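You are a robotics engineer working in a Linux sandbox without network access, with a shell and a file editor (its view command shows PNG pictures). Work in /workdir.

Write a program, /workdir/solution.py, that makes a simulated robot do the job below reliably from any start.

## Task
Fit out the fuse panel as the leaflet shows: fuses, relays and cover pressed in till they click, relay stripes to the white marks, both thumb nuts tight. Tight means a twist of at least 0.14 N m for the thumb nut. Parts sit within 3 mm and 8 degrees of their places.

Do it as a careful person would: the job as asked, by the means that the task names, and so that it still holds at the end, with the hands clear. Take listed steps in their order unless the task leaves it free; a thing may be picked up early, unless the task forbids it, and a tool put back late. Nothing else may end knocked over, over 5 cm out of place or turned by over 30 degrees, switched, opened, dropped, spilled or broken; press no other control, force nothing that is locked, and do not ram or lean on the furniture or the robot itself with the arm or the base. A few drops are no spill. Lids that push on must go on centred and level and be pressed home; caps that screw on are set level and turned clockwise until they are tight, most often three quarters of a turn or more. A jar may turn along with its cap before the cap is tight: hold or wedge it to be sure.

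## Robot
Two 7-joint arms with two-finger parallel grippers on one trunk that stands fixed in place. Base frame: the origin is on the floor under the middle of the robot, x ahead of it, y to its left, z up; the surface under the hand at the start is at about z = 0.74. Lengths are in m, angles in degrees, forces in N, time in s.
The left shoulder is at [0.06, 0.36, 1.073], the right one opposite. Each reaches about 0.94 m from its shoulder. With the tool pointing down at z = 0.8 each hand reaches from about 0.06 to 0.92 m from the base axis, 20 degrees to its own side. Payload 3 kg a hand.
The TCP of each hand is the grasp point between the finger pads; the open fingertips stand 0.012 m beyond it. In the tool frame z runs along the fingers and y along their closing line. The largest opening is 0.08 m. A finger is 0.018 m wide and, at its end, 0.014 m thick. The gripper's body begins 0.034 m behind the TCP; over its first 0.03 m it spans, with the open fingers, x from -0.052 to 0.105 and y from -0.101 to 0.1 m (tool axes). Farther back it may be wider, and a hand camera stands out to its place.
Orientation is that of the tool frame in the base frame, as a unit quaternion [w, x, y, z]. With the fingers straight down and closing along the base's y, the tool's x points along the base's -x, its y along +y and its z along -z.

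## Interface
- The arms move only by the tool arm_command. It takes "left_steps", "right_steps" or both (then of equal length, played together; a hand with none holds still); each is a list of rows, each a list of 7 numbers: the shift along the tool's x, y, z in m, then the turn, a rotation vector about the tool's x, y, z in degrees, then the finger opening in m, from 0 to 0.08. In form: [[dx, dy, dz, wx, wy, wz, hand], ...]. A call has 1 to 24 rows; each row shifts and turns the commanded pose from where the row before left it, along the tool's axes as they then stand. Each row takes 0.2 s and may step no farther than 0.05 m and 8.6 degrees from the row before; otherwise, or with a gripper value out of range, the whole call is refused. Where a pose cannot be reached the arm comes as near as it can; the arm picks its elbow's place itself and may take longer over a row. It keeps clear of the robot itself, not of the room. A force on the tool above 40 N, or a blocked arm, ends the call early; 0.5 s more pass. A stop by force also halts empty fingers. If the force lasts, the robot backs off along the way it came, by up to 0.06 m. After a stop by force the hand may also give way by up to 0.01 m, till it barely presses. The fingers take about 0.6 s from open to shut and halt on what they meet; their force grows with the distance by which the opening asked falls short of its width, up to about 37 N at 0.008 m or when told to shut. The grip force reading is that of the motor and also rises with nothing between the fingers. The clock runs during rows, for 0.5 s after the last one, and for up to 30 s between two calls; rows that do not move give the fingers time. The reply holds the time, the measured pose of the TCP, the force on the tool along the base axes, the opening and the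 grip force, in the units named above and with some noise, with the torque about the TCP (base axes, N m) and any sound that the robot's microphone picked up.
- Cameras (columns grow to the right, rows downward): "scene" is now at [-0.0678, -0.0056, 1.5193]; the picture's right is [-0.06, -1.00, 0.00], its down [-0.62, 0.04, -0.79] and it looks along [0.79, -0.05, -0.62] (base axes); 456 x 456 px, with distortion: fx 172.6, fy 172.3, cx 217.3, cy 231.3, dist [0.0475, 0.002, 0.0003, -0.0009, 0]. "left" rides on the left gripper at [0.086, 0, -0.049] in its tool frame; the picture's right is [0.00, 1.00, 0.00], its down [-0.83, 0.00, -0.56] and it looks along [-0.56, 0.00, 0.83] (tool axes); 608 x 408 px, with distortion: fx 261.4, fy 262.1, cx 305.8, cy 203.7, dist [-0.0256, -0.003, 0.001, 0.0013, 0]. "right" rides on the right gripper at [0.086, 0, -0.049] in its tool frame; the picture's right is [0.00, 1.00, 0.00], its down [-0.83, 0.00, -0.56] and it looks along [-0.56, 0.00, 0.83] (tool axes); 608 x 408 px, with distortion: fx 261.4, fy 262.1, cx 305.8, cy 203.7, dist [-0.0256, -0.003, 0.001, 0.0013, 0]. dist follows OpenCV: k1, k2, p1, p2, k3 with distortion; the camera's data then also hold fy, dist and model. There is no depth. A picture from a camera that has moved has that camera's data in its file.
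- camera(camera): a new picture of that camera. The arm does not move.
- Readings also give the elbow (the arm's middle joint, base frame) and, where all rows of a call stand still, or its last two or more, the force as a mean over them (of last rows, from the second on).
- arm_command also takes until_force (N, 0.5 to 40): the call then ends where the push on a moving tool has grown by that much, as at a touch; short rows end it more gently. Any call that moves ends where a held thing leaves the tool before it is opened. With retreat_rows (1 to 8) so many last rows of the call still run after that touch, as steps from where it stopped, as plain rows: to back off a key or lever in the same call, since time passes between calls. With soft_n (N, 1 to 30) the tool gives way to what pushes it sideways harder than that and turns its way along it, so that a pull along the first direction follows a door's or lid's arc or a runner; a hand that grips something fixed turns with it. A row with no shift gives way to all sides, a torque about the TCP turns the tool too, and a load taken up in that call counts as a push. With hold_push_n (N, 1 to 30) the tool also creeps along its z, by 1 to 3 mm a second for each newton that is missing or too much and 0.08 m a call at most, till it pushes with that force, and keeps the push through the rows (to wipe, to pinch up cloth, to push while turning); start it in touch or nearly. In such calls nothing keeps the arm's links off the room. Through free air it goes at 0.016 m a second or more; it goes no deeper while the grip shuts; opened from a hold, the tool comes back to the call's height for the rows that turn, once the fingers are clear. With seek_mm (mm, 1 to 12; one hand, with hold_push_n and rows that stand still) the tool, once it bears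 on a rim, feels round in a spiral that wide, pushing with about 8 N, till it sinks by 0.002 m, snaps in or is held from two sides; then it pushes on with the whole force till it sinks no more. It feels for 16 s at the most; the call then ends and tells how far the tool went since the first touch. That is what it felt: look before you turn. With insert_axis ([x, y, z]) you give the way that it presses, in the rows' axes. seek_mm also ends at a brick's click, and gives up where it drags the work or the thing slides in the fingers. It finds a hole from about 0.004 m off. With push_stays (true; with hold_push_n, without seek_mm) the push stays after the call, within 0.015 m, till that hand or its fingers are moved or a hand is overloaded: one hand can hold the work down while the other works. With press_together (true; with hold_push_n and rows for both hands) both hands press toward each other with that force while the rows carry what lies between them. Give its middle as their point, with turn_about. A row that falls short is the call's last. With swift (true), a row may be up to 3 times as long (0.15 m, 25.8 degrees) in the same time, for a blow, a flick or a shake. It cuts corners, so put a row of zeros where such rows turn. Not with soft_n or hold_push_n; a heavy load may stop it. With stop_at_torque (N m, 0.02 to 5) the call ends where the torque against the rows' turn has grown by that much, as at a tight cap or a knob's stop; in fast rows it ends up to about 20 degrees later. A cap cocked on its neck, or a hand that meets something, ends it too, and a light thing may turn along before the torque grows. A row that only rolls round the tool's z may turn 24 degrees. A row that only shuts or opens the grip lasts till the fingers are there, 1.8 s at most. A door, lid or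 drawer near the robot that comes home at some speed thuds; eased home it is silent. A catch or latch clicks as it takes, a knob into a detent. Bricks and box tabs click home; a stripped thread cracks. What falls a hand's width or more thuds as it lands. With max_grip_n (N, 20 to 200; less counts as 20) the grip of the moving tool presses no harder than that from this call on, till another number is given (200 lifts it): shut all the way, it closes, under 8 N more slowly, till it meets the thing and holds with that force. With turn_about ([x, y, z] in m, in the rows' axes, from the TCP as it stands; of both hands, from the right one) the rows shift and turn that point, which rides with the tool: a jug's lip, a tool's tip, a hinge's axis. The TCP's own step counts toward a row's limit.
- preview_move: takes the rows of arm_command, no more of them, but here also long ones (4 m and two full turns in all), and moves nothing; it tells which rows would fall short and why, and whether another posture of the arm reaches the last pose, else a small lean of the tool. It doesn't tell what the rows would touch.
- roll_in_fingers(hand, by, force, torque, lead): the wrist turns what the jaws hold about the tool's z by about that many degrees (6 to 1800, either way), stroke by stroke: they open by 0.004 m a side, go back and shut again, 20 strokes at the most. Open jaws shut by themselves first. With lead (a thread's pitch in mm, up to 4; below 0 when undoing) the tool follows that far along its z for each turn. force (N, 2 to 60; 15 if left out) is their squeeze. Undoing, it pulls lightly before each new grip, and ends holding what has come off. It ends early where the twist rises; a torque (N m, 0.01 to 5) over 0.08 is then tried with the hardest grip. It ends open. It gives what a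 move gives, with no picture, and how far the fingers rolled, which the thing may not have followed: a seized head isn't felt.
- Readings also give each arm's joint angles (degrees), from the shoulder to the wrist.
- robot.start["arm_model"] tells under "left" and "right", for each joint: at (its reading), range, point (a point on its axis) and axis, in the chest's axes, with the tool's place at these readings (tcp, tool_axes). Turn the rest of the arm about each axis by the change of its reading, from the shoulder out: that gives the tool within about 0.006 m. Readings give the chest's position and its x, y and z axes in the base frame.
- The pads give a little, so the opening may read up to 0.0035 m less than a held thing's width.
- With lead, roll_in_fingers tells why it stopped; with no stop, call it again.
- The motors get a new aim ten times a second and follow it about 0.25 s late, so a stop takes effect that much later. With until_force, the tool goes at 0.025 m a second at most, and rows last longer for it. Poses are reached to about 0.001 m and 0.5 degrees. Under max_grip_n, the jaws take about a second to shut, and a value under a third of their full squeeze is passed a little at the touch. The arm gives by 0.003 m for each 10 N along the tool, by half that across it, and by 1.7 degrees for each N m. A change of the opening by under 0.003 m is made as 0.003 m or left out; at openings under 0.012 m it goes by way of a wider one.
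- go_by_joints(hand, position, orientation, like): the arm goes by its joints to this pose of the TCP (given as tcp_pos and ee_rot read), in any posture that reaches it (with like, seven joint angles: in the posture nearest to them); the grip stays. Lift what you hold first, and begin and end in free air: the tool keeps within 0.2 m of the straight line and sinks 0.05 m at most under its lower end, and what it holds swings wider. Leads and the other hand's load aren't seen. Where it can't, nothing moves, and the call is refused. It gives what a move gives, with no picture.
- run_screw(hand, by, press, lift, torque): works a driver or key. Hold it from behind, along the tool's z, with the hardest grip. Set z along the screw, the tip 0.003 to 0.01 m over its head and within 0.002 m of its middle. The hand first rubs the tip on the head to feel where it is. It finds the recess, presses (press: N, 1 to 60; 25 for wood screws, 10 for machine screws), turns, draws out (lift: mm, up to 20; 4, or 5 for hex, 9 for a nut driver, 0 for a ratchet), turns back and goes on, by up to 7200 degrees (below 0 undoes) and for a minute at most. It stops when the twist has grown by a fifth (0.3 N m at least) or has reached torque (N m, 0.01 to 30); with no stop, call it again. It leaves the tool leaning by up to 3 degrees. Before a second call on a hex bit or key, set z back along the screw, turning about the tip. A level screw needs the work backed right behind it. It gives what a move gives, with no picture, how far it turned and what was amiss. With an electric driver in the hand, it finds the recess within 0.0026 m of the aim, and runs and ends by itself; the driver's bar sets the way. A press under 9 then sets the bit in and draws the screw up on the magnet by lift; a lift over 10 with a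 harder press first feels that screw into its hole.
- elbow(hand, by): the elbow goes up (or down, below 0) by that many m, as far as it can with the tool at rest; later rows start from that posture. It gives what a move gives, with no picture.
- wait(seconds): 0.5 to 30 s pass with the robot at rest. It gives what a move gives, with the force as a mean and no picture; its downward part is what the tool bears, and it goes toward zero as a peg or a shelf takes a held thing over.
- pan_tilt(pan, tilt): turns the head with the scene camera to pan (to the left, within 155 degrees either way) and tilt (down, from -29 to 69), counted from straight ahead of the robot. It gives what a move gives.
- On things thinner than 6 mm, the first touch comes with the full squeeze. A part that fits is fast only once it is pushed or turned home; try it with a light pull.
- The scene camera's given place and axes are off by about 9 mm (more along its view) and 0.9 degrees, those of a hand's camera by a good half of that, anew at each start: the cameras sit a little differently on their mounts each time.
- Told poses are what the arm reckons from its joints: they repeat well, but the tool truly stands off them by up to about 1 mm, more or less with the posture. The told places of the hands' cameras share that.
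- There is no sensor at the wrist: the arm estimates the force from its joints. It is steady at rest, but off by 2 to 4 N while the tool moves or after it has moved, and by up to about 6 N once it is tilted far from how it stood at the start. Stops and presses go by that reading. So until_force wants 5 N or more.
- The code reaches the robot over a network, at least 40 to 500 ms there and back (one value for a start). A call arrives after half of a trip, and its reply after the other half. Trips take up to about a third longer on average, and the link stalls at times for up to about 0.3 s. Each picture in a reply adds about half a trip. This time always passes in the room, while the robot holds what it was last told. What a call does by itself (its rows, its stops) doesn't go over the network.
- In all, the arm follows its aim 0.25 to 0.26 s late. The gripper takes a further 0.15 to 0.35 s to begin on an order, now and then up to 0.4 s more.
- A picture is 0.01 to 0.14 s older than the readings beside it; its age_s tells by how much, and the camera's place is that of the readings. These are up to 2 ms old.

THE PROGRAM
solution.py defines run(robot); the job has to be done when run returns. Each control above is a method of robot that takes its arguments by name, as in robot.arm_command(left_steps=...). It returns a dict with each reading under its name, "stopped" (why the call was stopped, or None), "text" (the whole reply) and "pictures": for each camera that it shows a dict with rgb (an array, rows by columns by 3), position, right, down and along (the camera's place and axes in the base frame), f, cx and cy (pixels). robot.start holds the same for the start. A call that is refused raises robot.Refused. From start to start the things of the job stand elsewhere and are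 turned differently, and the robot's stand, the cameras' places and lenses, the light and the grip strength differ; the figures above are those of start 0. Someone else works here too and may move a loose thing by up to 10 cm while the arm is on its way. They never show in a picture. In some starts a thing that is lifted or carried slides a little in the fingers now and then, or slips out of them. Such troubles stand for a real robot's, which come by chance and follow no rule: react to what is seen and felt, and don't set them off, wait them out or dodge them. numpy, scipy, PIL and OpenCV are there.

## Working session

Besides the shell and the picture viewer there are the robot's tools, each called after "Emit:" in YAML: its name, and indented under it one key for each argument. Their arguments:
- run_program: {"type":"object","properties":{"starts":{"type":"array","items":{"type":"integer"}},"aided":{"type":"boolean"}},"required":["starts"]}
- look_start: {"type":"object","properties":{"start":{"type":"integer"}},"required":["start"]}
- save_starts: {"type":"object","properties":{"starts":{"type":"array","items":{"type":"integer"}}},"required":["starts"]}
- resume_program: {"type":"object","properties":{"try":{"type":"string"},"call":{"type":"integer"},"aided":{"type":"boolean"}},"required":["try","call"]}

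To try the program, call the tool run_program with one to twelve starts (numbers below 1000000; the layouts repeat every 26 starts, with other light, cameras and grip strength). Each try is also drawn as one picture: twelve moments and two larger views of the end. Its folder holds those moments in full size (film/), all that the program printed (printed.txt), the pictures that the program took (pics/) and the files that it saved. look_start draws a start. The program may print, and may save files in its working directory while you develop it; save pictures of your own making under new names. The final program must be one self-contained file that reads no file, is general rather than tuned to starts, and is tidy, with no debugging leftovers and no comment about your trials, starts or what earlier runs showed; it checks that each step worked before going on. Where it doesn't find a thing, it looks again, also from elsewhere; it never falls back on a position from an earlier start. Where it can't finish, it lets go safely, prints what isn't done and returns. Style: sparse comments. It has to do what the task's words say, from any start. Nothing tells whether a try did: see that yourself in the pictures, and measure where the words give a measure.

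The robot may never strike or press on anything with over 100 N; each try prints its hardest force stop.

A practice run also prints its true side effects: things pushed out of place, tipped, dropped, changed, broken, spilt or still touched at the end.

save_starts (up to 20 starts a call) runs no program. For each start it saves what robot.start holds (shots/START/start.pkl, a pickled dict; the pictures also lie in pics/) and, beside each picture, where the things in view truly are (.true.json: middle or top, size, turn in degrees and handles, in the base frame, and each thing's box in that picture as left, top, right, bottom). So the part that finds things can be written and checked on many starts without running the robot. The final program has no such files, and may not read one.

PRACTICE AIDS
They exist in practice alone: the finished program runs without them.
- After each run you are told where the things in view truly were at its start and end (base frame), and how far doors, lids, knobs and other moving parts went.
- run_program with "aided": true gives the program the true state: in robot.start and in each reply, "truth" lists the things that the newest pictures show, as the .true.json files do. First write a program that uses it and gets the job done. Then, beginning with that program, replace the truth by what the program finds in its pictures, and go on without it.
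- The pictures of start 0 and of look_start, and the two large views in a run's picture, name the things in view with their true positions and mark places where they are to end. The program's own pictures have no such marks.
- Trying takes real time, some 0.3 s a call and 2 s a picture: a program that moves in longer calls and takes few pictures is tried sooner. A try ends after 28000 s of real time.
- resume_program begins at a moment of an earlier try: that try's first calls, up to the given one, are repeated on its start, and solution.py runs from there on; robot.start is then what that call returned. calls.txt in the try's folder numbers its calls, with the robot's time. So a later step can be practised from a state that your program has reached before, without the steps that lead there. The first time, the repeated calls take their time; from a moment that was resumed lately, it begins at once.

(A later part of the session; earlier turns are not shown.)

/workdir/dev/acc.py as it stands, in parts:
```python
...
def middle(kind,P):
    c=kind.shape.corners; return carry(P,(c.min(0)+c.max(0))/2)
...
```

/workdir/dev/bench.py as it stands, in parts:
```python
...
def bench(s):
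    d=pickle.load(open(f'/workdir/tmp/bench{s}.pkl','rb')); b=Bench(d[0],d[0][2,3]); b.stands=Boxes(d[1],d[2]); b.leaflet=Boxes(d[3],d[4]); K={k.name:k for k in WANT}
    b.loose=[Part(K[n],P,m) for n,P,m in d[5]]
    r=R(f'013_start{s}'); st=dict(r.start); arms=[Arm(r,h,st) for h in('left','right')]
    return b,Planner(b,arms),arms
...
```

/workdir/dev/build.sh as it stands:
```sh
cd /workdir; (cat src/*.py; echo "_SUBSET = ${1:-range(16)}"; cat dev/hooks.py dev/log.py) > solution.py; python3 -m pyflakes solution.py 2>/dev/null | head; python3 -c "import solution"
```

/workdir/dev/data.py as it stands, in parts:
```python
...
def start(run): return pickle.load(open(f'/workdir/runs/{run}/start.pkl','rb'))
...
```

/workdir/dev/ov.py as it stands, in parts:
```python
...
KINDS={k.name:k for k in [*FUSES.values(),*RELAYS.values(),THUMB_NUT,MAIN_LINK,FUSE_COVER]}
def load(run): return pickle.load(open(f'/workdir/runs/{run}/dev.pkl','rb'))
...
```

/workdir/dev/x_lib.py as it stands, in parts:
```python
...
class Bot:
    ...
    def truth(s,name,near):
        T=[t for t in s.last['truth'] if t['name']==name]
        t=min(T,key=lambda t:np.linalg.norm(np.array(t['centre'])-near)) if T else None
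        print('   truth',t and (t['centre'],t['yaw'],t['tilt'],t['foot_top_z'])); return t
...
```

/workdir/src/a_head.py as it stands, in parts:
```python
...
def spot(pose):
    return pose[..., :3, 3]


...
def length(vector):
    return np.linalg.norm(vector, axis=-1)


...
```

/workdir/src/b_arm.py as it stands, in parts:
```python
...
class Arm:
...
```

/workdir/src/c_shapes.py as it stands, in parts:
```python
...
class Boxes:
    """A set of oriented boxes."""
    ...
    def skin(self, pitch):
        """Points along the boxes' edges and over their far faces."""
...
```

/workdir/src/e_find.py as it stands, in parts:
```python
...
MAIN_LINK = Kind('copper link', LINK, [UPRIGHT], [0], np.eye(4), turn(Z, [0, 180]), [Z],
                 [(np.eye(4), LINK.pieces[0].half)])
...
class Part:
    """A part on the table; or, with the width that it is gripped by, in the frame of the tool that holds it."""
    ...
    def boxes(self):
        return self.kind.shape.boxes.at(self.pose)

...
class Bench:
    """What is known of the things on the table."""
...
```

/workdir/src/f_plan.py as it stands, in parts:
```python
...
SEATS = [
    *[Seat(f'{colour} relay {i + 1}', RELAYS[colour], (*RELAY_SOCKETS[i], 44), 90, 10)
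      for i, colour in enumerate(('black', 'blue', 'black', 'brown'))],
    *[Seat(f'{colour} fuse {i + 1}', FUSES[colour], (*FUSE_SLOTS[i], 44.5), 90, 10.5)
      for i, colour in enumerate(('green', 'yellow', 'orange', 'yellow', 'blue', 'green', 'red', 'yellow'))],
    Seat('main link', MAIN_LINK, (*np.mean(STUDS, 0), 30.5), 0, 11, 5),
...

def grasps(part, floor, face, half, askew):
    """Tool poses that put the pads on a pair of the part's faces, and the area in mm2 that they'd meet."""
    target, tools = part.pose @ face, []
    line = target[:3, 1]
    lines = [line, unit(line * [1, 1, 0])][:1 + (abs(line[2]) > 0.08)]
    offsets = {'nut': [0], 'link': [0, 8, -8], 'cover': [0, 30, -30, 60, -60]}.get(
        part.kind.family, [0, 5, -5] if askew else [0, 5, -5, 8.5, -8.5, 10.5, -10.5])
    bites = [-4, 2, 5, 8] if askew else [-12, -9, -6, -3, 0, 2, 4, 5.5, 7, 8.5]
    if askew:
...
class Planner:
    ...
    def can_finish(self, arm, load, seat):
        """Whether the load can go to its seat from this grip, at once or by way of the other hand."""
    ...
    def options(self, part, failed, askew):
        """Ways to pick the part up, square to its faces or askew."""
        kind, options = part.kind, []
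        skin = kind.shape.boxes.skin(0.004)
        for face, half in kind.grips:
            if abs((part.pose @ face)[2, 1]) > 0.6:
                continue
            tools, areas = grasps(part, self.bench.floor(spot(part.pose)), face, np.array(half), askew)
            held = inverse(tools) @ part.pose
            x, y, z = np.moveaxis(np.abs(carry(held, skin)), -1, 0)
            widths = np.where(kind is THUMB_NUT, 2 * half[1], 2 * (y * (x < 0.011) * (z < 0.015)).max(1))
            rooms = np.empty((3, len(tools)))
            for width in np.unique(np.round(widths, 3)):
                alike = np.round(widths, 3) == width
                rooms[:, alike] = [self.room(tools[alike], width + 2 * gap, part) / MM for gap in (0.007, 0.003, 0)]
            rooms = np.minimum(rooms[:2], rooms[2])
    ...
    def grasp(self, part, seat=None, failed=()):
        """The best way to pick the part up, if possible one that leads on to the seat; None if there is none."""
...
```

Emit:
run_program:
  starts: [12,13,14]
  aided: true

```text
start 12: the program ran to its end; ended at 263 s after 121 calls; force stops 0; side effects: none; picture: runs/017_start12/film.png
truly, at the start (base frame, m): copper link middle [0.522, -0.188, 0.755], turned 19.0 degrees; green fuse middle [0.81, 0.016, 0.749], turned -101.0 degrees; yellow fuse middle [0.806, 0.073, 0.744], turned -95.0 degrees; orange fuse middle [0.552, 0.163, 0.744], turned -95.0 degrees; yellow fuse middle [0.559, -0.016, 0.744], turned 59.0 degrees; blue fuse middle [0.602, 0.045, 0.744], turned 114.0 degrees; green fuse middle [0.87, 0.207, 0.744], turned 23.0 degrees; red fuse middle [0.656, 0.42, 0.744], turned 71.0 degrees; yellow fuse middle [0.794, 0.167, 0.744], turned -24.0 degrees; black relay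 middle [0.702, -0.37, 0.753], turned 119.0 degrees; blue relay middle [0.816, -0.27, 0.753], turned 115.0 degrees; black relay middle [0.841, -0.403, 0.753], turned 123.0 degrees; brown relay middle [0.596, -0.113, 0.753], turned -79.0 degrees; thumb nut middle [0.695, -0.481, 0.746], turned 175.0 degrees; thumb nut middle [0.532, -0.301, 0.746], turned 173.0 degrees; fuse cover middle [0.84, 0.343, 0.76], turned 77.0 degrees
truly, at the end (base frame, m): copper link middle [0.522, -0.188, 0.755], turned 19.0 degrees; green fuse middle [0.81, 0.016, 0.749], turned -101.0 degrees; yellow fuse middle [0.806, 0.073, 0.744], turned -95.0 degrees; orange fuse middle [0.552, 0.163, 0.744], turned -95.0 degrees; yellow fuse middle [0.559, -0.016, 0.744], turned 59.0 degrees; blue fuse middle [0.602, 0.045, 0.744], turned 114.0 degrees; green fuse middle [0.87, 0.207, 0.744], turned 23.0 degrees; red fuse middle [0.656, 0.42, 0.744], turned 71.0 degrees; yellow fuse middle [0.794, 0.167, 0.744], turned -24.0 degrees; black relay middle [0.702, -0.37, 0.753], turned 119.0 degrees; blue relay middle [0.816, -0.27, 0.753], turned 115.0 degrees; black relay middle [0.841, -0.403, 0.753], turned 123.0 degrees; brown relay middle [0.596, -0.113, 0.753], turned -79.0 degrees; thumb nut middle [0.695, -0.481, 0.746], turned 175.0 degrees; thumb nut middle [0.532, -0.301, 0.746], turned 173.0 degrees; fuse cover middle [0.84, 0.343, 0.76], turned 77.0 degrees
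Not done: main link, thumb nut 1, thumb nut 2, fuse cover
EV main link@48 pick: there is no room to grip it; main link@55 pick: there is no room to grip it; main link@62 pick: there is no room to grip it; main link@69 pick: there is no room to grip it; main link@76 pick: there is no room to grip it; main link@83 pick: there is no room to grip it; main link@90 pick: there is no room to grip it; main link@97 pick: there is no room to grip it; main link@104 pick: there is no room to grip it; main link@111 pick: there is no room to grip it

start 13: the program ran to its end; ended at 225 s after 121 calls; force stops 0; side effects: none; picture: runs/017_start13/film.png
truly, at the start (base frame, m): copper link middle [0.486, -0.152, 0.755], turned 16.0 degrees; green fuse middle [0.814, 0.124, 0.744], turned -92.0 degrees; yellow fuse middle [0.769, 0.188, 0.744], turned 33.0 degrees; orange fuse middle [0.628, 0.178, 0.744], turned -137.0 degrees; yellow fuse middle [0.441, 0.264, 0.744], turned 169.0 degrees; blue fuse middle [0.442, 0.339, 0.744], turned 167.0 degrees; green fuse middle [0.804, 0.254, 0.744], turned 169.0 degrees; red fuse middle [0.832, 0.171, 0.744], turned -27.0 degrees; yellow fuse middle [0.794, 0.024, 0.748], turned -5.0 degrees; black relay middle [0.812, -0.102, 0.753], turned -20.0 degrees; blue relay middle [0.592, -0.213, 0.753], turned -105.0 degrees; black relay middle [0.501, -0.416, 0.753], turned -43.0 degrees; brown relay middle [0.802, -0.06, 0.758], turned 81.0 degrees; thumb nut middle [0.79, -0.154, 0.746], turned 90.0 degrees; thumb nut middle [0.695, -0.179, 0.746], turned 35.0 degrees; fuse cover middle [0.871, 0.393, 0.76], turned 110.0 degrees
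truly, at the end (base frame, m): copper link middle [0.486, -0.152, 0.755], turned 16.0 degrees; green fuse middle [0.814, 0.124, 0.744], turned -92.0 degrees; yellow fuse middle [0.769, 0.188, 0.744], turned 33.0 degrees; orange fuse middle [0.628, 0.178, 0.744], turned -137.0 degrees; yellow fuse middle [0.441, 0.264, 0.744], turned 169.0 degrees; blue fuse middle [0.442, 0.339, 0.744], turned 167.0 degrees; green fuse middle [0.804, 0.254, 0.744], turned 169.0 degrees; red fuse middle [0.832, 0.171, 0.744], turned -27.0 degrees; yellow fuse middle [0.794, 0.024, 0.748], turned -5.0 degrees; black relay middle [0.812, -0.102, 0.753], turned -20.0 degrees; blue relay middle [0.592, -0.213, 0.753], turned -105.0 degrees; black relay middle [0.501, -0.416, 0.753], turned -43.0 degrees; brown relay middle [0.802, -0.06, 0.758], turned 81.0 degrees; thumb nut middle [0.79, -0.154, 0.746], turned 90.0 degrees; thumb nut middle [0.695, -0.179, 0.746], turned 35.0 degrees; fuse cover middle [0.871, 0.393, 0.76], turned 110.0 degrees
Not done: main link, thumb nut 1, thumb nut 2, fuse cover
EV main link@48 pick: there is no room to grip it; main link@55 pick: there is no room to grip it; main link@62 pick: there is no room to grip it; main link@69 pick: there is no room to grip it; main link@76 pick: there is no room to grip it; main link@83 pick: there is no room to grip it; main link@90 pick: there is no room to grip it; main link@97 pick: there is no room to grip it; main link@104 pick: there is no room to grip it; main link@111 pick: there is no room to grip it

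start 14: the program ran to its end; ended at 203 s after 121 calls; force stops 0; side effects: none; picture: runs/017_start14/film.png
truly, at the start (base frame, m): copper link middle [0.587, -0.322, 0.755], turned -16.0 degrees; green fuse middle [0.458, 0.167, 0.744], turned 164.0 degrees; yellow fuse middle [0.519, 0.335, 0.744], turned -61.0 degrees; orange fuse middle [0.482, 0.06, 0.744], turned 91.0 degrees; yellow fuse middle [0.55, 0.201, 0.744], turned 32.0 degrees; blue fuse middle [0.688, 0.12, 0.744], turned -100.0 degrees; green fuse middle [0.533, 0.091, 0.744], turned -167.0 degrees; red fuse middle [0.744, 0.33, 0.744], turned -130.0 degrees; yellow fuse middle [0.503, -0.07, 0.744], turned -9.0 degrees; black relay middle [0.765, -0.052, 0.757], turned 175.0 degrees; blue relay middle [0.805, -0.413, 0.753], turned -123.0 degrees; black relay middle [0.787, -0.266, 0.753], turned 51.0 degrees; brown relay middle [0.552, -0.042, 0.753], turned 92.0 degrees; thumb nut middle [0.586, -0.464, 0.746], turned 127.0 degrees; thumb nut middle [0.437, -0.276, 0.746], turned 165.0 degrees; fuse cover middle [0.852, 0.309, 0.76], turned -96.0 degrees
truly, at the end (base frame, m): copper link middle [0.587, -0.322, 0.755], turned -16.0 degrees; green fuse middle [0.458, 0.167, 0.744], turned 164.0 degrees; yellow fuse middle [0.519, 0.335, 0.744], turned -61.0 degrees; orange fuse middle [0.482, 0.06, 0.744], turned 91.0 degrees; yellow fuse middle [0.55, 0.201, 0.744], turned 32.0 degrees; blue fuse middle [0.688, 0.12, 0.744], turned -100.0 degrees; green fuse middle [0.533, 0.091, 0.744], turned -167.0 degrees; red fuse middle [0.744, 0.33, 0.744], turned -130.0 degrees; yellow fuse middle [0.503, -0.07, 0.744], turned -9.0 degrees; black relay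 middle [0.765, -0.052, 0.757], turned 175.0 degrees; blue relay middle [0.805, -0.413, 0.753], turned -123.0 degrees; black relay middle [0.787, -0.266, 0.753], turned 51.0 degrees; brown relay middle [0.552, -0.042, 0.753], turned 92.0 degrees; thumb nut middle [0.586, -0.464, 0.746], turned 127.0 degrees; thumb nut middle [0.437, -0.276, 0.746], turned 165.0 degrees; fuse cover middle [0.852, 0.309, 0.76], turned -96.0 degrees
Not done: main link, thumb nut 1, thumb nut 2, fuse cover
EV main link@48 pick: there is no room to grip it; main link@55 pick: there is no room to grip it; main link@62 pick: there is no room to grip it; main link@69 pick: there is no room to grip it; main link@76 pick: there is no room to grip it; main link@83 pick: there is no room to grip it; main link@90 pick: there is no room to grip it; main link@97 pick: there is no room to grip it; main link@104 pick: there is no room to grip it; main link@111 pick: there is no room to grip it
```

```bash
cd /workdir; python3 - <<'E'
s=open('src/f_plan.py').read()
s=s.replace("""        skin = kind.shape.boxes.skin(0.004)
""","""        skin = kind.shape.boxes.skin(0.004)
        floor = self.bench.table if kind is MAIN_LINK else self.bench.floor(spot(part.pose))
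""").replace("grasps(part, self.bench.floor(spot(part.pose)), face","grasps(part, floor, face")
open('src/f_plan.py','w').write(s)
E
cd dev; cat > dry.py <<'E'
"""dry.py runs...: survey stock vs truth, and planner scores offline"""
from acc import *
class R:
    def __init__(s,run): s.start=start(run)
def bench_of(run,i=0):
    d=load(run)[0][i]; b=Bench(d['panel'],d['panel'][2,3]); b.stands=Boxes(*d['stands']); b.rest=Boxes(b.stands.poses[-2:],b.stands.halves[-2:]); b.leaflet=Boxes(*d['leaflet'])
    b.loose=[Part(KINDS[n],P,m) for n,P,m in d['loose']]; b.fitted=[Part(KINDS[n],P) for n,P in d.get('fitted',[])]
    r=R(run); st=dict(r.start); arms=[Arm(r,h,st) for h in('left','right')]
    for a in arms: a.camera.told,a.camera.mount,a.camera.tint=d['mounts'][a.side]
    return b,Planner(b,arms),arms
if __name__=='__main__':
  for run in sys.argv[1:]:
    b,pl,arms=bench_of(run); T=truth(int(run.split('start')[1])%26); row=[]; used=set()
    for p in b.loose:
        c=[t for t in T if t['name']==p.kind.name]; m=middle(p.kind,p.pose); tt=min(c,key=lambda t:length(t['centre']-m)); d=length(tt['centre']-m)*1e3
        if d<15: used.add(id(tt))
        seat=[s for s in SEATS if s.kind is p.kind][0]; g=pl.grasp(p,seat); on=g is not None and pl.can_finish(g.arm,g.load,seat)
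        if d>3 or p.merit<.7 or not on or g.score<1.5: row.append(f"{p.kind.name} {np.round(m[:2]*100).astype(int)} m{p.merit:.2f} d{d:.1f} "+(f"s{g.score:.1f}{'' if on else ' lay'}" if g else 'NOGRASP'))
    row+=[f"MISSED {t['name']} {t['centre']}" for t in T if id(t) not in used]
    print(run,len(b.loose),' | '.join(row),flush=True)
E
python3 dry.py 017_start12 017_start13 017_start14
```

```text
017_start12 16 blue fuse [60  4] m1.30 d0.8 s1.0 | yellow fuse [79 17] m1.19 d0.6 s0.7 | blue relay [ 82 -27] m1.18 d0.8 s3.5 lay | yellow fuse [81  7] m1.14 d1.2 NOGRASP | green fuse [87 21] m1.09 d0.6 s-1.8 lay | green fuse [81  2] m0.96 d0.6 NOGRASP
017_start13 15 black relay [ 81 -10] m1.36 d1.2 s3.2 lay | brown relay [80 -6] m1.11 d0.2 s0.3 | red fuse [83 17] m1.07 d0.6 s1.4 lay | yellow fuse [77 19] m1.03 d1.4 s0.9 | green fuse [81 12] m0.98 d0.6 s-0.2 lay | yellow fuse [79  2] m0.96 d0.6 s1.5 lay | orange fuse [63 18] m0.81 d1.7 s0.2 | MISSED fuse cover [0.871, 0.393, 0.76]
017_start14 15 black relay [ 79 -27] m1.61 d1.1 s3.0 lay | fuse cover [85 31] m0.58 d1.4 s3.6 | MISSED black relay [0.765, -0.052, 0.757]
```

```bash
cd /workdir; sh dev/build.sh "range(12,16)"
```

```text
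(no output)
```

Emit:
run_program:
  starts: [15,16]
  aided: true

```text
start 15: the program ran to its end; ended at 556 s after 301 calls; force stops 0; side effects: none; picture: runs/018_start15/film.png
truly, at the start (base frame, m): copper link middle [0.514, -0.133, 0.755], turned 34.0 degrees; green fuse middle [0.596, 0.261, 0.746], turned -163.0 degrees; yellow fuse middle [0.53, 0.329, 0.744], turned -26.0 degrees; orange fuse middle [0.525, 0.156, 0.744], turned 54.0 degrees; yellow fuse middle [0.76, 0.26, 0.744], turned 97.0 degrees; blue fuse middle [0.449, 0.276, 0.744], turned -100.0 degrees; green fuse middle [0.773, 0.123, 0.748], turned -177.0 degrees; red fuse middle [0.671, 0.208, 0.744], turned 87.0 degrees; yellow fuse middle [0.8, -0.044, 0.744], turned 99.0 degrees; black relay middle [0.847, -0.226, 0.753], turned 18.0 degrees; blue relay middle [0.629, -0.223, 0.755], turned -180.0 degrees; black relay middle [0.864, -0.296, 0.753], turned 89.0 degrees; brown relay middle [0.731, -0.322, 0.753], turned 133.0 degrees; thumb nut middle [0.546, 0.029, 0.746], turned -36.0 degrees; thumb nut middle [0.722, -0.123, 0.746], turned 144.0 degrees; fuse cover middle [0.874, 0.356, 0.76], turned 49.0 degrees
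truly, at the end (base frame, m): copper link middle [0.665, -0.066, 0.77], turned -90.0 degrees; green fuse middle [0.596, 0.261, 0.746], turned -163.0 degrees; yellow fuse middle [0.53, 0.329, 0.744], turned -26.0 degrees; orange fuse middle [0.525, 0.156, 0.744], turned 54.0 degrees; yellow fuse middle [0.76, 0.26, 0.744], turned 97.0 degrees; blue fuse middle [0.449, 0.276, 0.744], turned -100.0 degrees; green fuse middle [0.773, 0.123, 0.748], turned -177.0 degrees; red fuse middle [0.671, 0.208, 0.744], turned 87.0 degrees; yellow fuse middle [0.8, -0.044, 0.744], turned 99.0 degrees; black relay middle [0.847, -0.226, 0.753], turned 18.0 degrees; blue relay middle [0.629, -0.223, 0.755], turned -180.0 degrees; black relay middle [0.864, -0.296, 0.753], turned 89.0 degrees; brown relay middle [0.731, -0.322, 0.753], turned 133.0 degrees; thumb nut middle [0.639, -0.067, 0.778], turned 146.0 degrees; thumb nut middle [0.691, -0.067, 0.778], turned -143.0 degrees; fuse cover middle [0.63, 0.075, 0.781], turned 90.0 degrees
The panel is fitted out.
EV

start 16: the program ran to its end; ended at 243 s after 139 calls; force stops 0; side effects: none; picture: runs/018_start16/film.png
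truly, at the start (base frame, m): copper link middle [0.512, -0.206, 0.755], turned 13.0 degrees; green fuse middle [0.49, 0.398, 0.744], turned 146.0 degrees; yellow fuse middle [0.761, 0.234, 0.744], turned 7.0 degrees; orange fuse middle [0.697, 0.413, 0.744], turned 18.0 degrees; yellow fuse middle [0.514, 0.003, 0.744], turned 16.0 degrees; blue fuse middle [0.824, 0.069, 0.744], turned -163.0 degrees; green fuse middle [0.564, 0.064, 0.744], turned 74.0 degrees; red fuse middle [0.455, 0.147, 0.744], turned 71.0 degrees; yellow fuse middle [0.801, -0.09, 0.744], turned -54.0 degrees; black relay middle [0.621, -0.471, 0.753], turned 132.0 degrees; blue relay middle [0.781, -0.156, 0.753], turned -83.0 degrees; black relay middle [0.795, -0.006, 0.758], turned -24.0 degrees; brown relay middle [0.472, -0.055, 0.753], turned 46.0 degrees; thumb nut middle [0.608, -0.197, 0.746], turned -21.0 degrees; thumb nut middle [0.583, -0.259, 0.746], turned 149.0 degrees; fuse cover middle [0.859, 0.386, 0.76], turned -124.0 degrees
truly, at the end (base frame, m): copper link middle [0.562, -0.182, 0.741], turned 6.0 degrees; green fuse middle [0.49, 0.398, 0.744], turned 146.0 degrees; yellow fuse middle [0.761, 0.234, 0.744], turned 7.0 degrees; orange fuse middle [0.697, 0.413, 0.744], turned 18.0 degrees; yellow fuse middle [0.514, 0.003, 0.744], turned 16.0 degrees; blue fuse middle [0.824, 0.069, 0.744], turned -163.0 degrees; green fuse middle [0.564, 0.064, 0.744], turned 74.0 degrees; red fuse middle [0.455, 0.147, 0.744], turned 71.0 degrees; yellow fuse middle [0.801, -0.09, 0.744], turned -54.0 degrees; black relay middle [0.621, -0.471, 0.753], turned 132.0 degrees; blue relay middle [0.781, -0.156, 0.753], turned -83.0 degrees; black relay middle [0.795, -0.006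, 0.758], turned -24.0 degrees; brown relay middle [0.472, -0.055, 0.753], turned 46.0 degrees; thumb nut middle [0.608, -0.197, 0.746], turned -21.0 degrees; thumb nut middle [0.583, -0.259, 0.746], turned 149.0 degrees; fuse cover middle [0.859, 0.386, 0.76], turned -124.0 degrees
Not done: main link, thumb nut 1, thumb nut 2, fuse cover
EV main link@59 offer: it slipped out of the fingers; main link@73 pick: there is no room to grip it; main link@80 pick: there is no room to grip it; main link@87 pick: there is no room to grip it; main link@94 pick: there is no room to grip it; main link@101 pick: there is no room to grip it; main link@108 pick: there is no room to grip it; main link@115 pick: there is no room to grip it; main link@122 pick: there is no room to grip it; main link@129 pick: there is no room to grip it
```

```bash
cd /workdir; sed -n '/>> screw_on/,/<< fit/p' runs/018_start15/trace.txt | head -75 | cut -c1-175 | sed 's/arm_co //; s/ q \[.*, \(-*[0-9]*\)\]/ j7 \1/; s/0\.0[0-9]*000[0-9]*/./'; grep -A14 ">> press_in" runs/018_start15/trace.txt | cut -c1-200;  sed -n '/>> pick/,/SETBACK/p' runs/018_start16/trace.txt | head -22 | cut -c1-260
```

```text
[89] >> screw_on left thumb nut 1
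[89] >> start_thread left thumb nut 1
[89] >> offer left thumb nut 1 0.0100
[90]   go_by_ l 0   t 158.2 [0.6382, -0.0669, 0.8803] F [-1.1, 0.8, -1.6] Mz -0.04 w 0.02 j7 78 
[91]   l 3 0.0  t 159.5 [0.6383, -0.0672, 0.8098] F [0.3, 0.6, 1.4] Mz 0.06 w 0.02 j7 78  
[92]   l 1 0.0  t 160.4 [0.6381, -0.0669, 0.8096] F [0.4, 0.8, 1.2] Mz 0.06 w 0.02 j7 78  
[93]   picture 19 left
[93] << find_held <thumb nut m0.00 [-0.6, 0.0, 5.6] z[-0.0, 0.0, 1.0] x[-0.17, -0.98, -0.0] w21.0> = <thumb nut m0.60 [-0.5, 0.1, 5.7] z[-0.0, -0.0, 1.0] x[-0.17, -0.98, -0.0]
[93] << panel_offset T([629.1, 75.6, 739.9] yaw-180 tilt180) = [-0.4, 0.68, 0.22]
[94]   l 1 0.0  t 161.6 [0.6381, -0.067, 0.8047] F [0.5, -0.7, 1.3] Mz -0.01 w 0.02 j7 78  
[95]   l 2 0.0  t 162.6 [0.6378, -0.0658, 0.7983] F [-0.6, 0.1, 0.8] Mz 0.06 w 0.02 j7 78  
[96]   l 5 0.0 {'until_force': 7} t 164.1 [0.6385, -0.0672, 0.7922] F [3.3, -3.2, -1.1] Mz 0.08 w 0.02 j7 78  stopped in row 4 (left hand): FORC
[97]   l 22 0.0 {'hold_push_n': 5, 'turn_about': [np.float64(-0.0004852939912087795), np.float64(0.00010792541280979506), 0]} t 169.1 [0.6392, -0.0673, 0.7916] F [0.8, 
[98]   l 5 0.0 {'until_force': 7} t 170.2 [0.6391, -0.0673, 0.7916] F [4.6, -4.6, -0.4] Mz -0.01 w 0.02 j7 -164  stopped in row 2 (left hand): 
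[98] << start_thread  = [638.79, -66.81, 786.48]
[99]   l 1 0.029  t 171.9 [0.6391, -0.0673, 0.7916] F [-0.3, -0.7, 0.8] Mz 0.0 w 0.0289 j7 -164  
[100]   l 1 0.029  t 172.8 [0.6391, -0.0673, 0.7916] F [-0.4, -0.9, 0.8] Mz 0.0 w 0.0289 j7 -164  
[101]   l 12 0.029  t 175.8 [0.6382, -0.0662, 0.7923] F [-1.0, 0.0, -0.6] Mz 0.08 w 0.0289 j7 73  
[102]   l 1 0.029  t 176.6 [0.6382, -0.0662, 0.7871] F [0.1, -0.7, 0.0] Mz 0.18 w 0.0289 j7 73  
[103]   l 1 0.0 {'max_grip_n': 26} t 177.8 [0.6391, -0.0667, 0.7873] F [1.3, -2.2, 0.3] Mz 0.09 w 0.0189 j7 73  
[104]   l 19 0.0 {'stop_at_torque': 0.22} t 182.7 [0.6388, -0.0668, 0.7864] F [0.7, -2.8, 0.8] Mz 0.06 w 0.0189 j7 -163  
[105]   l 1 0.029  t 183.9 [0.6389, -0.0656, 0.7866] F [-0.7, -1.8, -0.9] Mz 0.04 w 0.0289 j7 -163  
[106]   l 12 0.029  t 187.0 [0.6388, -0.0667, 0.7871] F [-0.2, 0.7, -0.6] Mz -0.1 w 0.0289 j7 74  
[107]   l 1 0.029  t 187.8 [0.6389, -0.0665, 0.7866] F [-0.1, -0.4, 0.0] Mz -0.05 w 0.0289 j7 74  
[108]   l 1 0.0 {'max_grip_n': 26} t 188.9 [0.6391, -0.0669, 0.7867] F [0.4, -3.0, 0.8] Mz -0.04 w 0.0197 j7 74  
[109]   l 19 0.0 {'stop_at_torque': 0.22} t 191.6 [0.6388, -0.0667, 0.7863] F [-2.1, -0.2, -0.3] Mz 0.05 w 0.0189 j7 -13  stopped in row 9 (le
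[110]   l 1 0.029  t 192.8 [0.6389, -0.0667, 0.7864] F [-1.4, -1.5, -0.2] Mz 0.03 w 0.0289 j7 -13  
[111]   l 5 0.029  t 194.5 [0.6385, -0.0664, 0.7867] F [-0.2, -2.8, -0.5] Mz 0.01 w 0.0289 j7 85  
[112]   l 1 0.029  t 195.3 [0.6388, -0.0676, 0.7868] F [-0.3, -1.0, -0.5] Mz 0.04 w 0.0289 j7 84  
[113]   l 1 0.0 {'max_grip_n': 200} t 196.6 [0.6388, -0.0668, 0.7865] F [-2.4, -0.4, -0.7] Mz 0.01 w 0.02 j7 84  
[114]   l 24 0.0 {'stop_at_torque': 0.25} t 203.2 [0.6387, -0.0667, 0.7863] F [0.8, -2.3, 0.1] Mz -0.06 w 0.02 j7 31  
[115]   l 1 0.029  t 205.4 [0.6386, -0.0666, 0.787] F [-1.3, -2.1, -0.4] Mz -0.07 w 0.0292 j7 30  
[116]   l 3 0.029  t 206.7 [0.6393, -0.0673, 0.7876] F [-0.1, -0.8, -1.0] Mz -0.04 w 0.0292 j7 89  
[117]   l 1 0.029  t 207.5 [0.6384, -0.0666, 0.7876] F [0.5, -1.7, 0.8] Mz -0.13 w 0.0292 j7 89  
[118]   l 1 0.0 {'max_grip_n': 26} t 208.7 [0.6389, -0.067, 0.7874] F [0.8, -4.5, 0.2] Mz -0.15 w 0.0189 j7 89  
[119]   l 20 0.0 {'stop_at_torque': 0.22} t 213.4 [0.6389, -0.0667, 0.7867] F [-1.3, 2.6, 1.1] Mz 0.04 w 0.0189 j7 -44  stopped in row 12 (lef
[120]   l 1 0.029  t 214.4 [0.6389, -0.0668, 0.7868] F [-1.0, 0.1, 1.1] Mz 0.03 w 0.0289 j7 -44  
[121]   l 7 0.029  t 216.6 [0.6392, -0.0663, 0.787] F [-1.0, -0.5, -0.8] Mz -0.02 w 0.0289 j7 82  
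[122]   l 1 0.029  t 217.5 [0.6389, -0.0675, 0.7873] F [0.5, -0.6, -0.3] Mz -0.09 w 0.0289 j7 82  
[123]   l 1 0.0 {'max_grip_n': 200} t 218.7 [0.6385, -0.0675, 0.7874] F [-0.5, -1.3, 1.5] Mz -0.05 w 0.0189 j7 82  
[124]   l 24 0.0 {'stop_at_torque': 0.25} t 225.0 [0.6381, -0.0666, 0.7874] F [0.1, -1.0, 1.6] Mz -0.02 w 0.0189 j7 28  
[125]   l 1 0.029  t 226.0 [0.6381, -0.0667, 0.7874] F [0.2, -1.5, 1.6] Mz -0.04 w 0.0289 j7 28  
[126]   l 4 0.029  t 227.4 [0.6387, -0.0674, 0.7875] F [-1.0, -0.1, -0.7] Mz -0.07 w 0.0289 j7 89  
[127]   l 1 0.029  t 228.3 [0.6389, -0.0661, 0.7875] F [0.3, -1.4, 0.0] Mz -0.12 w 0.0289 j7 88  
[128]   l 1 0.0 {'max_grip_n': 26} t 229.5 [0.639, -0.0668, 0.7874] F [1.0, -2.7, 1.3] Mz -0.12 w 0.0203 j7 88  
[129]   l 20 0.0 {'stop_at_torque': 0.22} t 232.2 [0.639, -0.0668, 0.7872] F [-2.3, -1.2, 1.2] Mz 0.16 w 0.0203 j7 12  stopped in row 7 (left 
[130]   l 1 0.029  t 233.4 [0.639, -0.0668, 0.7871] F [-2.5, -1.2, 1.3] Mz 0.15 w 0.0294 j7 12  
[131]   l 4 0.029  t 234.9 [0.6387, -0.067, 0.7865] F [1.0, -0.4, 0.7] Mz -0.11 w 0.0294 j7 87  
[132]   l 1 0.029  t 235.8 [0.6389, -0.0671, 0.7877] F [0.7, 0.2, 0.3] Mz -0.13 w 0.0294 j7 87  
[133]   l 1 0.0 {'max_grip_n': 200} t 237.1 [0.6389, -0.067, 0.7875] F [0.5, 0.1, 0.3] Mz -0.12 w 0.0203 j7 87  
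[134]   l 24 0.0 {'stop_at_torque': 0.25} t 245.3 [0.6389, -0.0669, 0.7874] F [-0.3, 0.3, 0.1] Mz -0.02 w 0.02 j7 33  
[135]   l 1 0.029  t 246.9 [0.6388, -0.067, 0.7874] F [-0.7, 0.5, -1.0] Mz -0.03 w 0.0292 j7 33  
[136]   l 3 0.029  t 248.1 [0.6396, -0.0667, 0.7881] F [-0.1, -1.3, 0.2] Mz -0.08 w 0.0292 j7 90  
[137]   l 1 0.029  t 248.9 [0.6385, -0.0669, 0.7877] F [-0.6, -0.8, 0.7] Mz -0.01 w 0.0292 j7 89  
[138]   l 1 0.0 {'max_grip_n': 26} t 250.2 [0.6387, -0.067, 0.7874] F [1.0, -1.0, 1.5] Mz 0.04 w 0.02 j7 89  
[139]   l 20 0.0 {'stop_at_torque': 0.22} t 255.6 [0.6386, -0.0665, 0.7869] F [1.6, -0.8, 0.1] Mz 0.01 w 0.0192 j7 -161  
[140]   l 1 0.029  t 256.6 [0.6384, -0.0669, 0.7872] F [-0.5, 0.1, 0.5] Mz 0.04 w 0.0289 j7 -161  
[141]   l 12 0.029  t 259.7 [0.6382, -0.0664, 0.7873] F [-0.9, -0.7, -0.4] Mz 0.02 w 0.0289 j7 73  
[142]   l 1 0.029  t 260.5 [0.6387, -0.0671, 0.7874] F [-0.3, -0.7, 0.0] Mz 0.05 w 0.0289 j7 73  
[143]   l 1 0.0 {'max_grip_n': 26} t 261.7 [0.6385, -0.0673, 0.7873] F [-0.7, -1.1, 0.4] Mz 0.04 w 0.02 j7 73  
[144]   l 19 0.0 {'stop_at_torque': 0.22} t 266.6 [0.6394, -0.0671, 0.7867] F [-0.5, 0.4, 0.9] Mz -0.05 w 0.0197 j7 -163  
[145]   l 1 0.029  t 268.3 [0.6392, -0.0671, 0.7878] F [-2.0, -1.3, 0.9] Mz -0.08 w 0.0286 j7 -163  
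[146]   l 12 0.029  t 271.3 [0.6394, -0.0667, 0.7878] F [-0.3, -1.9, 0.2] Mz -0.17 w 0.0286 j7 73  
[147]   l 1 0.029  t 272.3 [0.6383, -0.0667, 0.7865] F [-0.3, -1.2, 0.7] Mz -0.18 w 0.0286 j7 72  
[148]   l 1 0.0 {'max_grip_n': 26} t 273.6 [0.6381, -0.0674, 0.7866] F [-3.4, -0.1, 0.9] Mz -0.16 w 0.0203 j7 73  
[149]   l 19 0.0 {'stop_at_torque': 0.22} t 276.6 [0.6384, -0.0662, 0.7863] F [-0.4, 0.3, 0.7] Mz 0.03 w 0.02 j7 -12  stopped in row 8 (left h
[150]   l 1 0.029  t 277.9 [0.6384, -0.0662, 0.7863] F [-1.4, -0.9, 0.0] Mz -0.02 w 0.0292 j7 -12  
[151]   l 5 0.029  t 279.7 [0.6384, -0.0662, 0.7866] F [-0.4, -1.1, -0.1] Mz 0.0 w 0.0292 j7 85  
[152]   l 1 0.029  t 280.5 [0.6384, -0.0669, 0.7871] F [0.5, -1.3, -0.6] Mz -0.02 w 0.0292 j7 85  
[153]   l 1 0.0 {'max_grip_n': 200} t 281.9 [0.6388, -0.0674, 0.7874] F [2.0, -3.1, -0.4] Mz -0.03 w 0.0189 j7 85  
[154]   l 24 0.0 {'stop_at_torque': 0.25} t 289.7 [0.6386, -0.0669, 0.7872] F [-0.9, 0.0, 1.2] Mz 0.01 w 0.0189 j7 31  
[155]   l 1 0.029  t 291.0 [0.6385, -0.0669, 0.7871] F [-0.6, -0.8, 0.2] Mz 0.03 w 0.0289 j7 31  
[156]   l 3 0.029  t 292.2 [0.6392, -0.066, 0.7872] F [0.1, 0.0, 1.0] Mz 0.08 w 0.0289 j7 89  
[157]   l 1 0.029  t 293.1 [0.6387, -0.0671, 0.7874] F [0.1, -0.3, -0.4] Mz 0.02 w 0.0289 j7 89  
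[158]   l 1 0.0 {'max_grip_n': 26} t 294.5 [0.6387, -0.067, 0.7876] F [-2.7, 1.1, 0.9] Mz -0.02 w 0.0203 j7 89  
[272] >> press_in left fuse cover
[272] >> offer left fuse cover 0.0090
[273]   arm_co l 3 0.0  t 509.5 [0.8707, 0.353, 0.88] F [1.0, -0.6, 0.8] Mz -0.05 w 0.0454 q [2, 61, 1, 53, -10, 61, -124]  
[274]   go_by_ l 0   t 513.4 [0.4196, 0.4203, 1.0205] F [0.0, -0.4, 0.0] Mz 0.04 w 0.0454 q [-6, -29, -4, 156, -2, 54, -8] like [-5, -29, -4, 155, -2, 53, -7] 
[275]   go_by_ l 0   t 516.1 [0.6285, 0.0745, 0.8798] F [-0.1, 1.0, 1.9] Mz -0.03 w 0.0454 q [25, 31, 4, 103, -14, 51, -52] like [26, 31, 2, 103, -13, 51, -53] 
[276]   arm_co l 2 0.0  t 517.1 [0.6292, 0.0746, 0.8395] F [-1.0, -0.4, 1.7] Mz 0.13 w 0.0454 q [25, 35, 4, 103, -14, 48, -52]  
[277]   arm_co l 1 0.0  t 518.0 [0.6295, 0.0746, 0.8399] F [-1.1, -0.5, 1.5] Mz 0.14 w 0.0454 q [25, 35, 4, 103, -14, 48, -52]  
[278]   picture 27 left
[278] << find_held <fuse cover m0.00 [-0.4, 0.0, 7.6] z[-0.17, -0.0, 0.98] x[0.98, 0.0, 0.17] w46.4> = <fuse cover m0.37 [-0.3, -0.0, 7.5] z[-0.17, 0.0, 0.98] x[0.98, 0.0, 0.17] w46.4>
[278] << panel_offset T([629.1, 75.6, 739.9] yaw-180 tilt180) = [0.0, 0.0, 0.0]
[279]   arm_co l 1 0.0  t 519.1 [0.6294, 0.0744, 0.8338] F [-1.3, 0.0, 1.1] Mz 0.11 w 0.0454 q [25, 36, 3, 103, -15, 47, -51]  
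[280]   arm_co l 2 0.0  t 520.1 [0.6291, 0.0747, 0.8266] F [-1.5, 0.1, 1.1] Mz 0.16 w 0.0454 q [25, 37, 3, 103, -15, 47, -51]  
[281]   arm_co l 14 0.0 {'until_force': 7} t 523.1 [0.6291, 0.0748, 0.8] F [1.0, 0.6, 2.0] Mz -0.01 w 0.0454 q [25, 40, 3, 102, -15, 44, -50]  stopped in row 12 (left hand): FORCE; 's line, as far alo
[282]   arm_co l 5 0.0  t 524.7 [0.6291, 0.0748, 0.8204] F [-1.8, -0.8, -0.2] Mz -0.15 w 0.0454 q [25, 37, 4, 103, -15, 46, -51]  
[283]   arm_co l 1 0.0  t 525.6 [0.6285, 0.0753, 0.8383] F [0.1, -0.1, 0.5] Mz -0.06 w 0.0454 q [25, 35, 4, 103, -15, 48, -51]  
[48] >> pick <copper link m1.44 [511.5, -206.8, 755.6] z[0.0, -0.0, -1.0] x[0.23, -0.97, 0.0] w0.0> main link
[48]    grasp G(s2.3 right T([511.5, -206.8, 764.0] yaw103 tilt0) open34 <copper link m0.00 [-0.0, 0.0, 8.4] z[-0.0, -0.0, 1.0] x[1.0, -0.0, 0.0] w20.0>)
[49]   go_by_ r 0   t 93.2 [0.5109, -0.207, 0.8092] F [-0.7, 1.7, -0.4] Mz -0.04 w 0.0801 q [15, 18, 3, 141, -3, 20, -82] like [16, 18, 2, 141, -2, 20, -83] 
[50]   arm_co r 1 0.03400000000000027  t 94.6 [0.511, -0.207, 0.8092] F [-0.5, 1.5, -0.9] Mz 0.02 w 0.0339 q [15, 18, 3, 141, -3, 20, -82]  
[51]   arm_co r 1 0.03400000000000027  t 95.4 [0.511, -0.207, 0.8092] F [-0.6, 1.6, -0.9] Mz 0.03 w 0.0339 q [15, 18, 3, 141, -3, 20, -82]  
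[52]   picture 14 right
[52] << follow <copper link m1.44 [511.5, -206.8, 755.6] z[0.0, -0.0, -1.0] x[0.23, -0.97, 0.0] w0.0> = <copper link m0.62 [511.7, -207.2, 755.6] z[0.0, -0.0, -1.0] x[0.23, -0.97, 0.0] w0.0>
[53]   arm_co r 1 0.03400000000000027  t 96.2 [0.5126, -0.207, 0.7889] F [-1.3, 0.6, -1.6] Mz -0.08 w 0.0339 q [15, 22, 3, 140, -4, 18, -82]  
[54]   arm_co r 7 0.03400000000000027 {'until_force': 8} t 98.2 [0.5116, -0.2076, 0.7634] F [-0.3, 0.2, 0.8] Mz -0.01 w 0.0339 q [16, 26, 2, 140, -4, 15, -81]  
[55]   arm_co r 1 0.03400000000000027  t 99.1 [0.5117, -0.2067, 0.7643] F [-0.1, 0.5, -1.3] Mz -0.02 w 0.0339 q [15, 26, 3, 140, -4, 14, -82]  
[56]   arm_co r 1 0.0 {'max_grip_n': 200} t 100.1 [0.5117, -0.2071, 0.7644] F [-0.7, 0.7, -0.6] Mz -0.06 w 0.0188 q [15, 26, 3, 140, -4, 14, -82]  
[57]   arm_co r 4 0.0 {'until_force': 25} t 101.5 [0.5111, -0.2065, 0.7785] F [-1.1, 1.7, -2.7] Mz -0.08 w 0.0188 q [15, 23, 3, 141, -4, 16, -82]  
[58]   arm_co r 2 0.0  t 102.5 [0.5111, -0.2071, 0.8178] F [-0.2, -0.3, 0.8] Mz -0.01 w 0.0188 q [14, 17, 4, 142, -3, 21, -82]  
[58] << pick  = right
[58] >> lay_link right main link
[58] >> offer right main link 0.0085
[59]   go_by_ r 0   t 104.5 [0.5725, -0.1749, 0.8359] F [-1.1, 0.3, 0.5] Mz 0.04 w 0.0 q [15, 22, 4, 128, -3, 30, -45] like [20, 31, 2, 104, -1, 45, 23] stopped (right hand): the held thing left the tool; the commanded pose is now the measured one
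[59] !! SETBACK in offer right main link 0.0085 : it slipped out of the fingers
[73] >> pick <copper link m1.32 [562.3, -181.9, 741.3] z[-0.0, -0.0, -1.0] x[0.1, -0.99, 0.0] w0.0> main link
[73]    grasp None
[73] !! SETBACK in pick <copper link m1.32 [562.3, -181.9, 741.3] z[-0.0, -0.0, -1.0] x[0.1, -0.99, 0.0] w0.0> main link : there is no room to grip it
[80] >> pick <copper link m1.57 [562.0, -182.0, 741.5] z[-0.0, -0.0, -1.0] x[0.11, -0.99, 0.0] w0.0> main link
```

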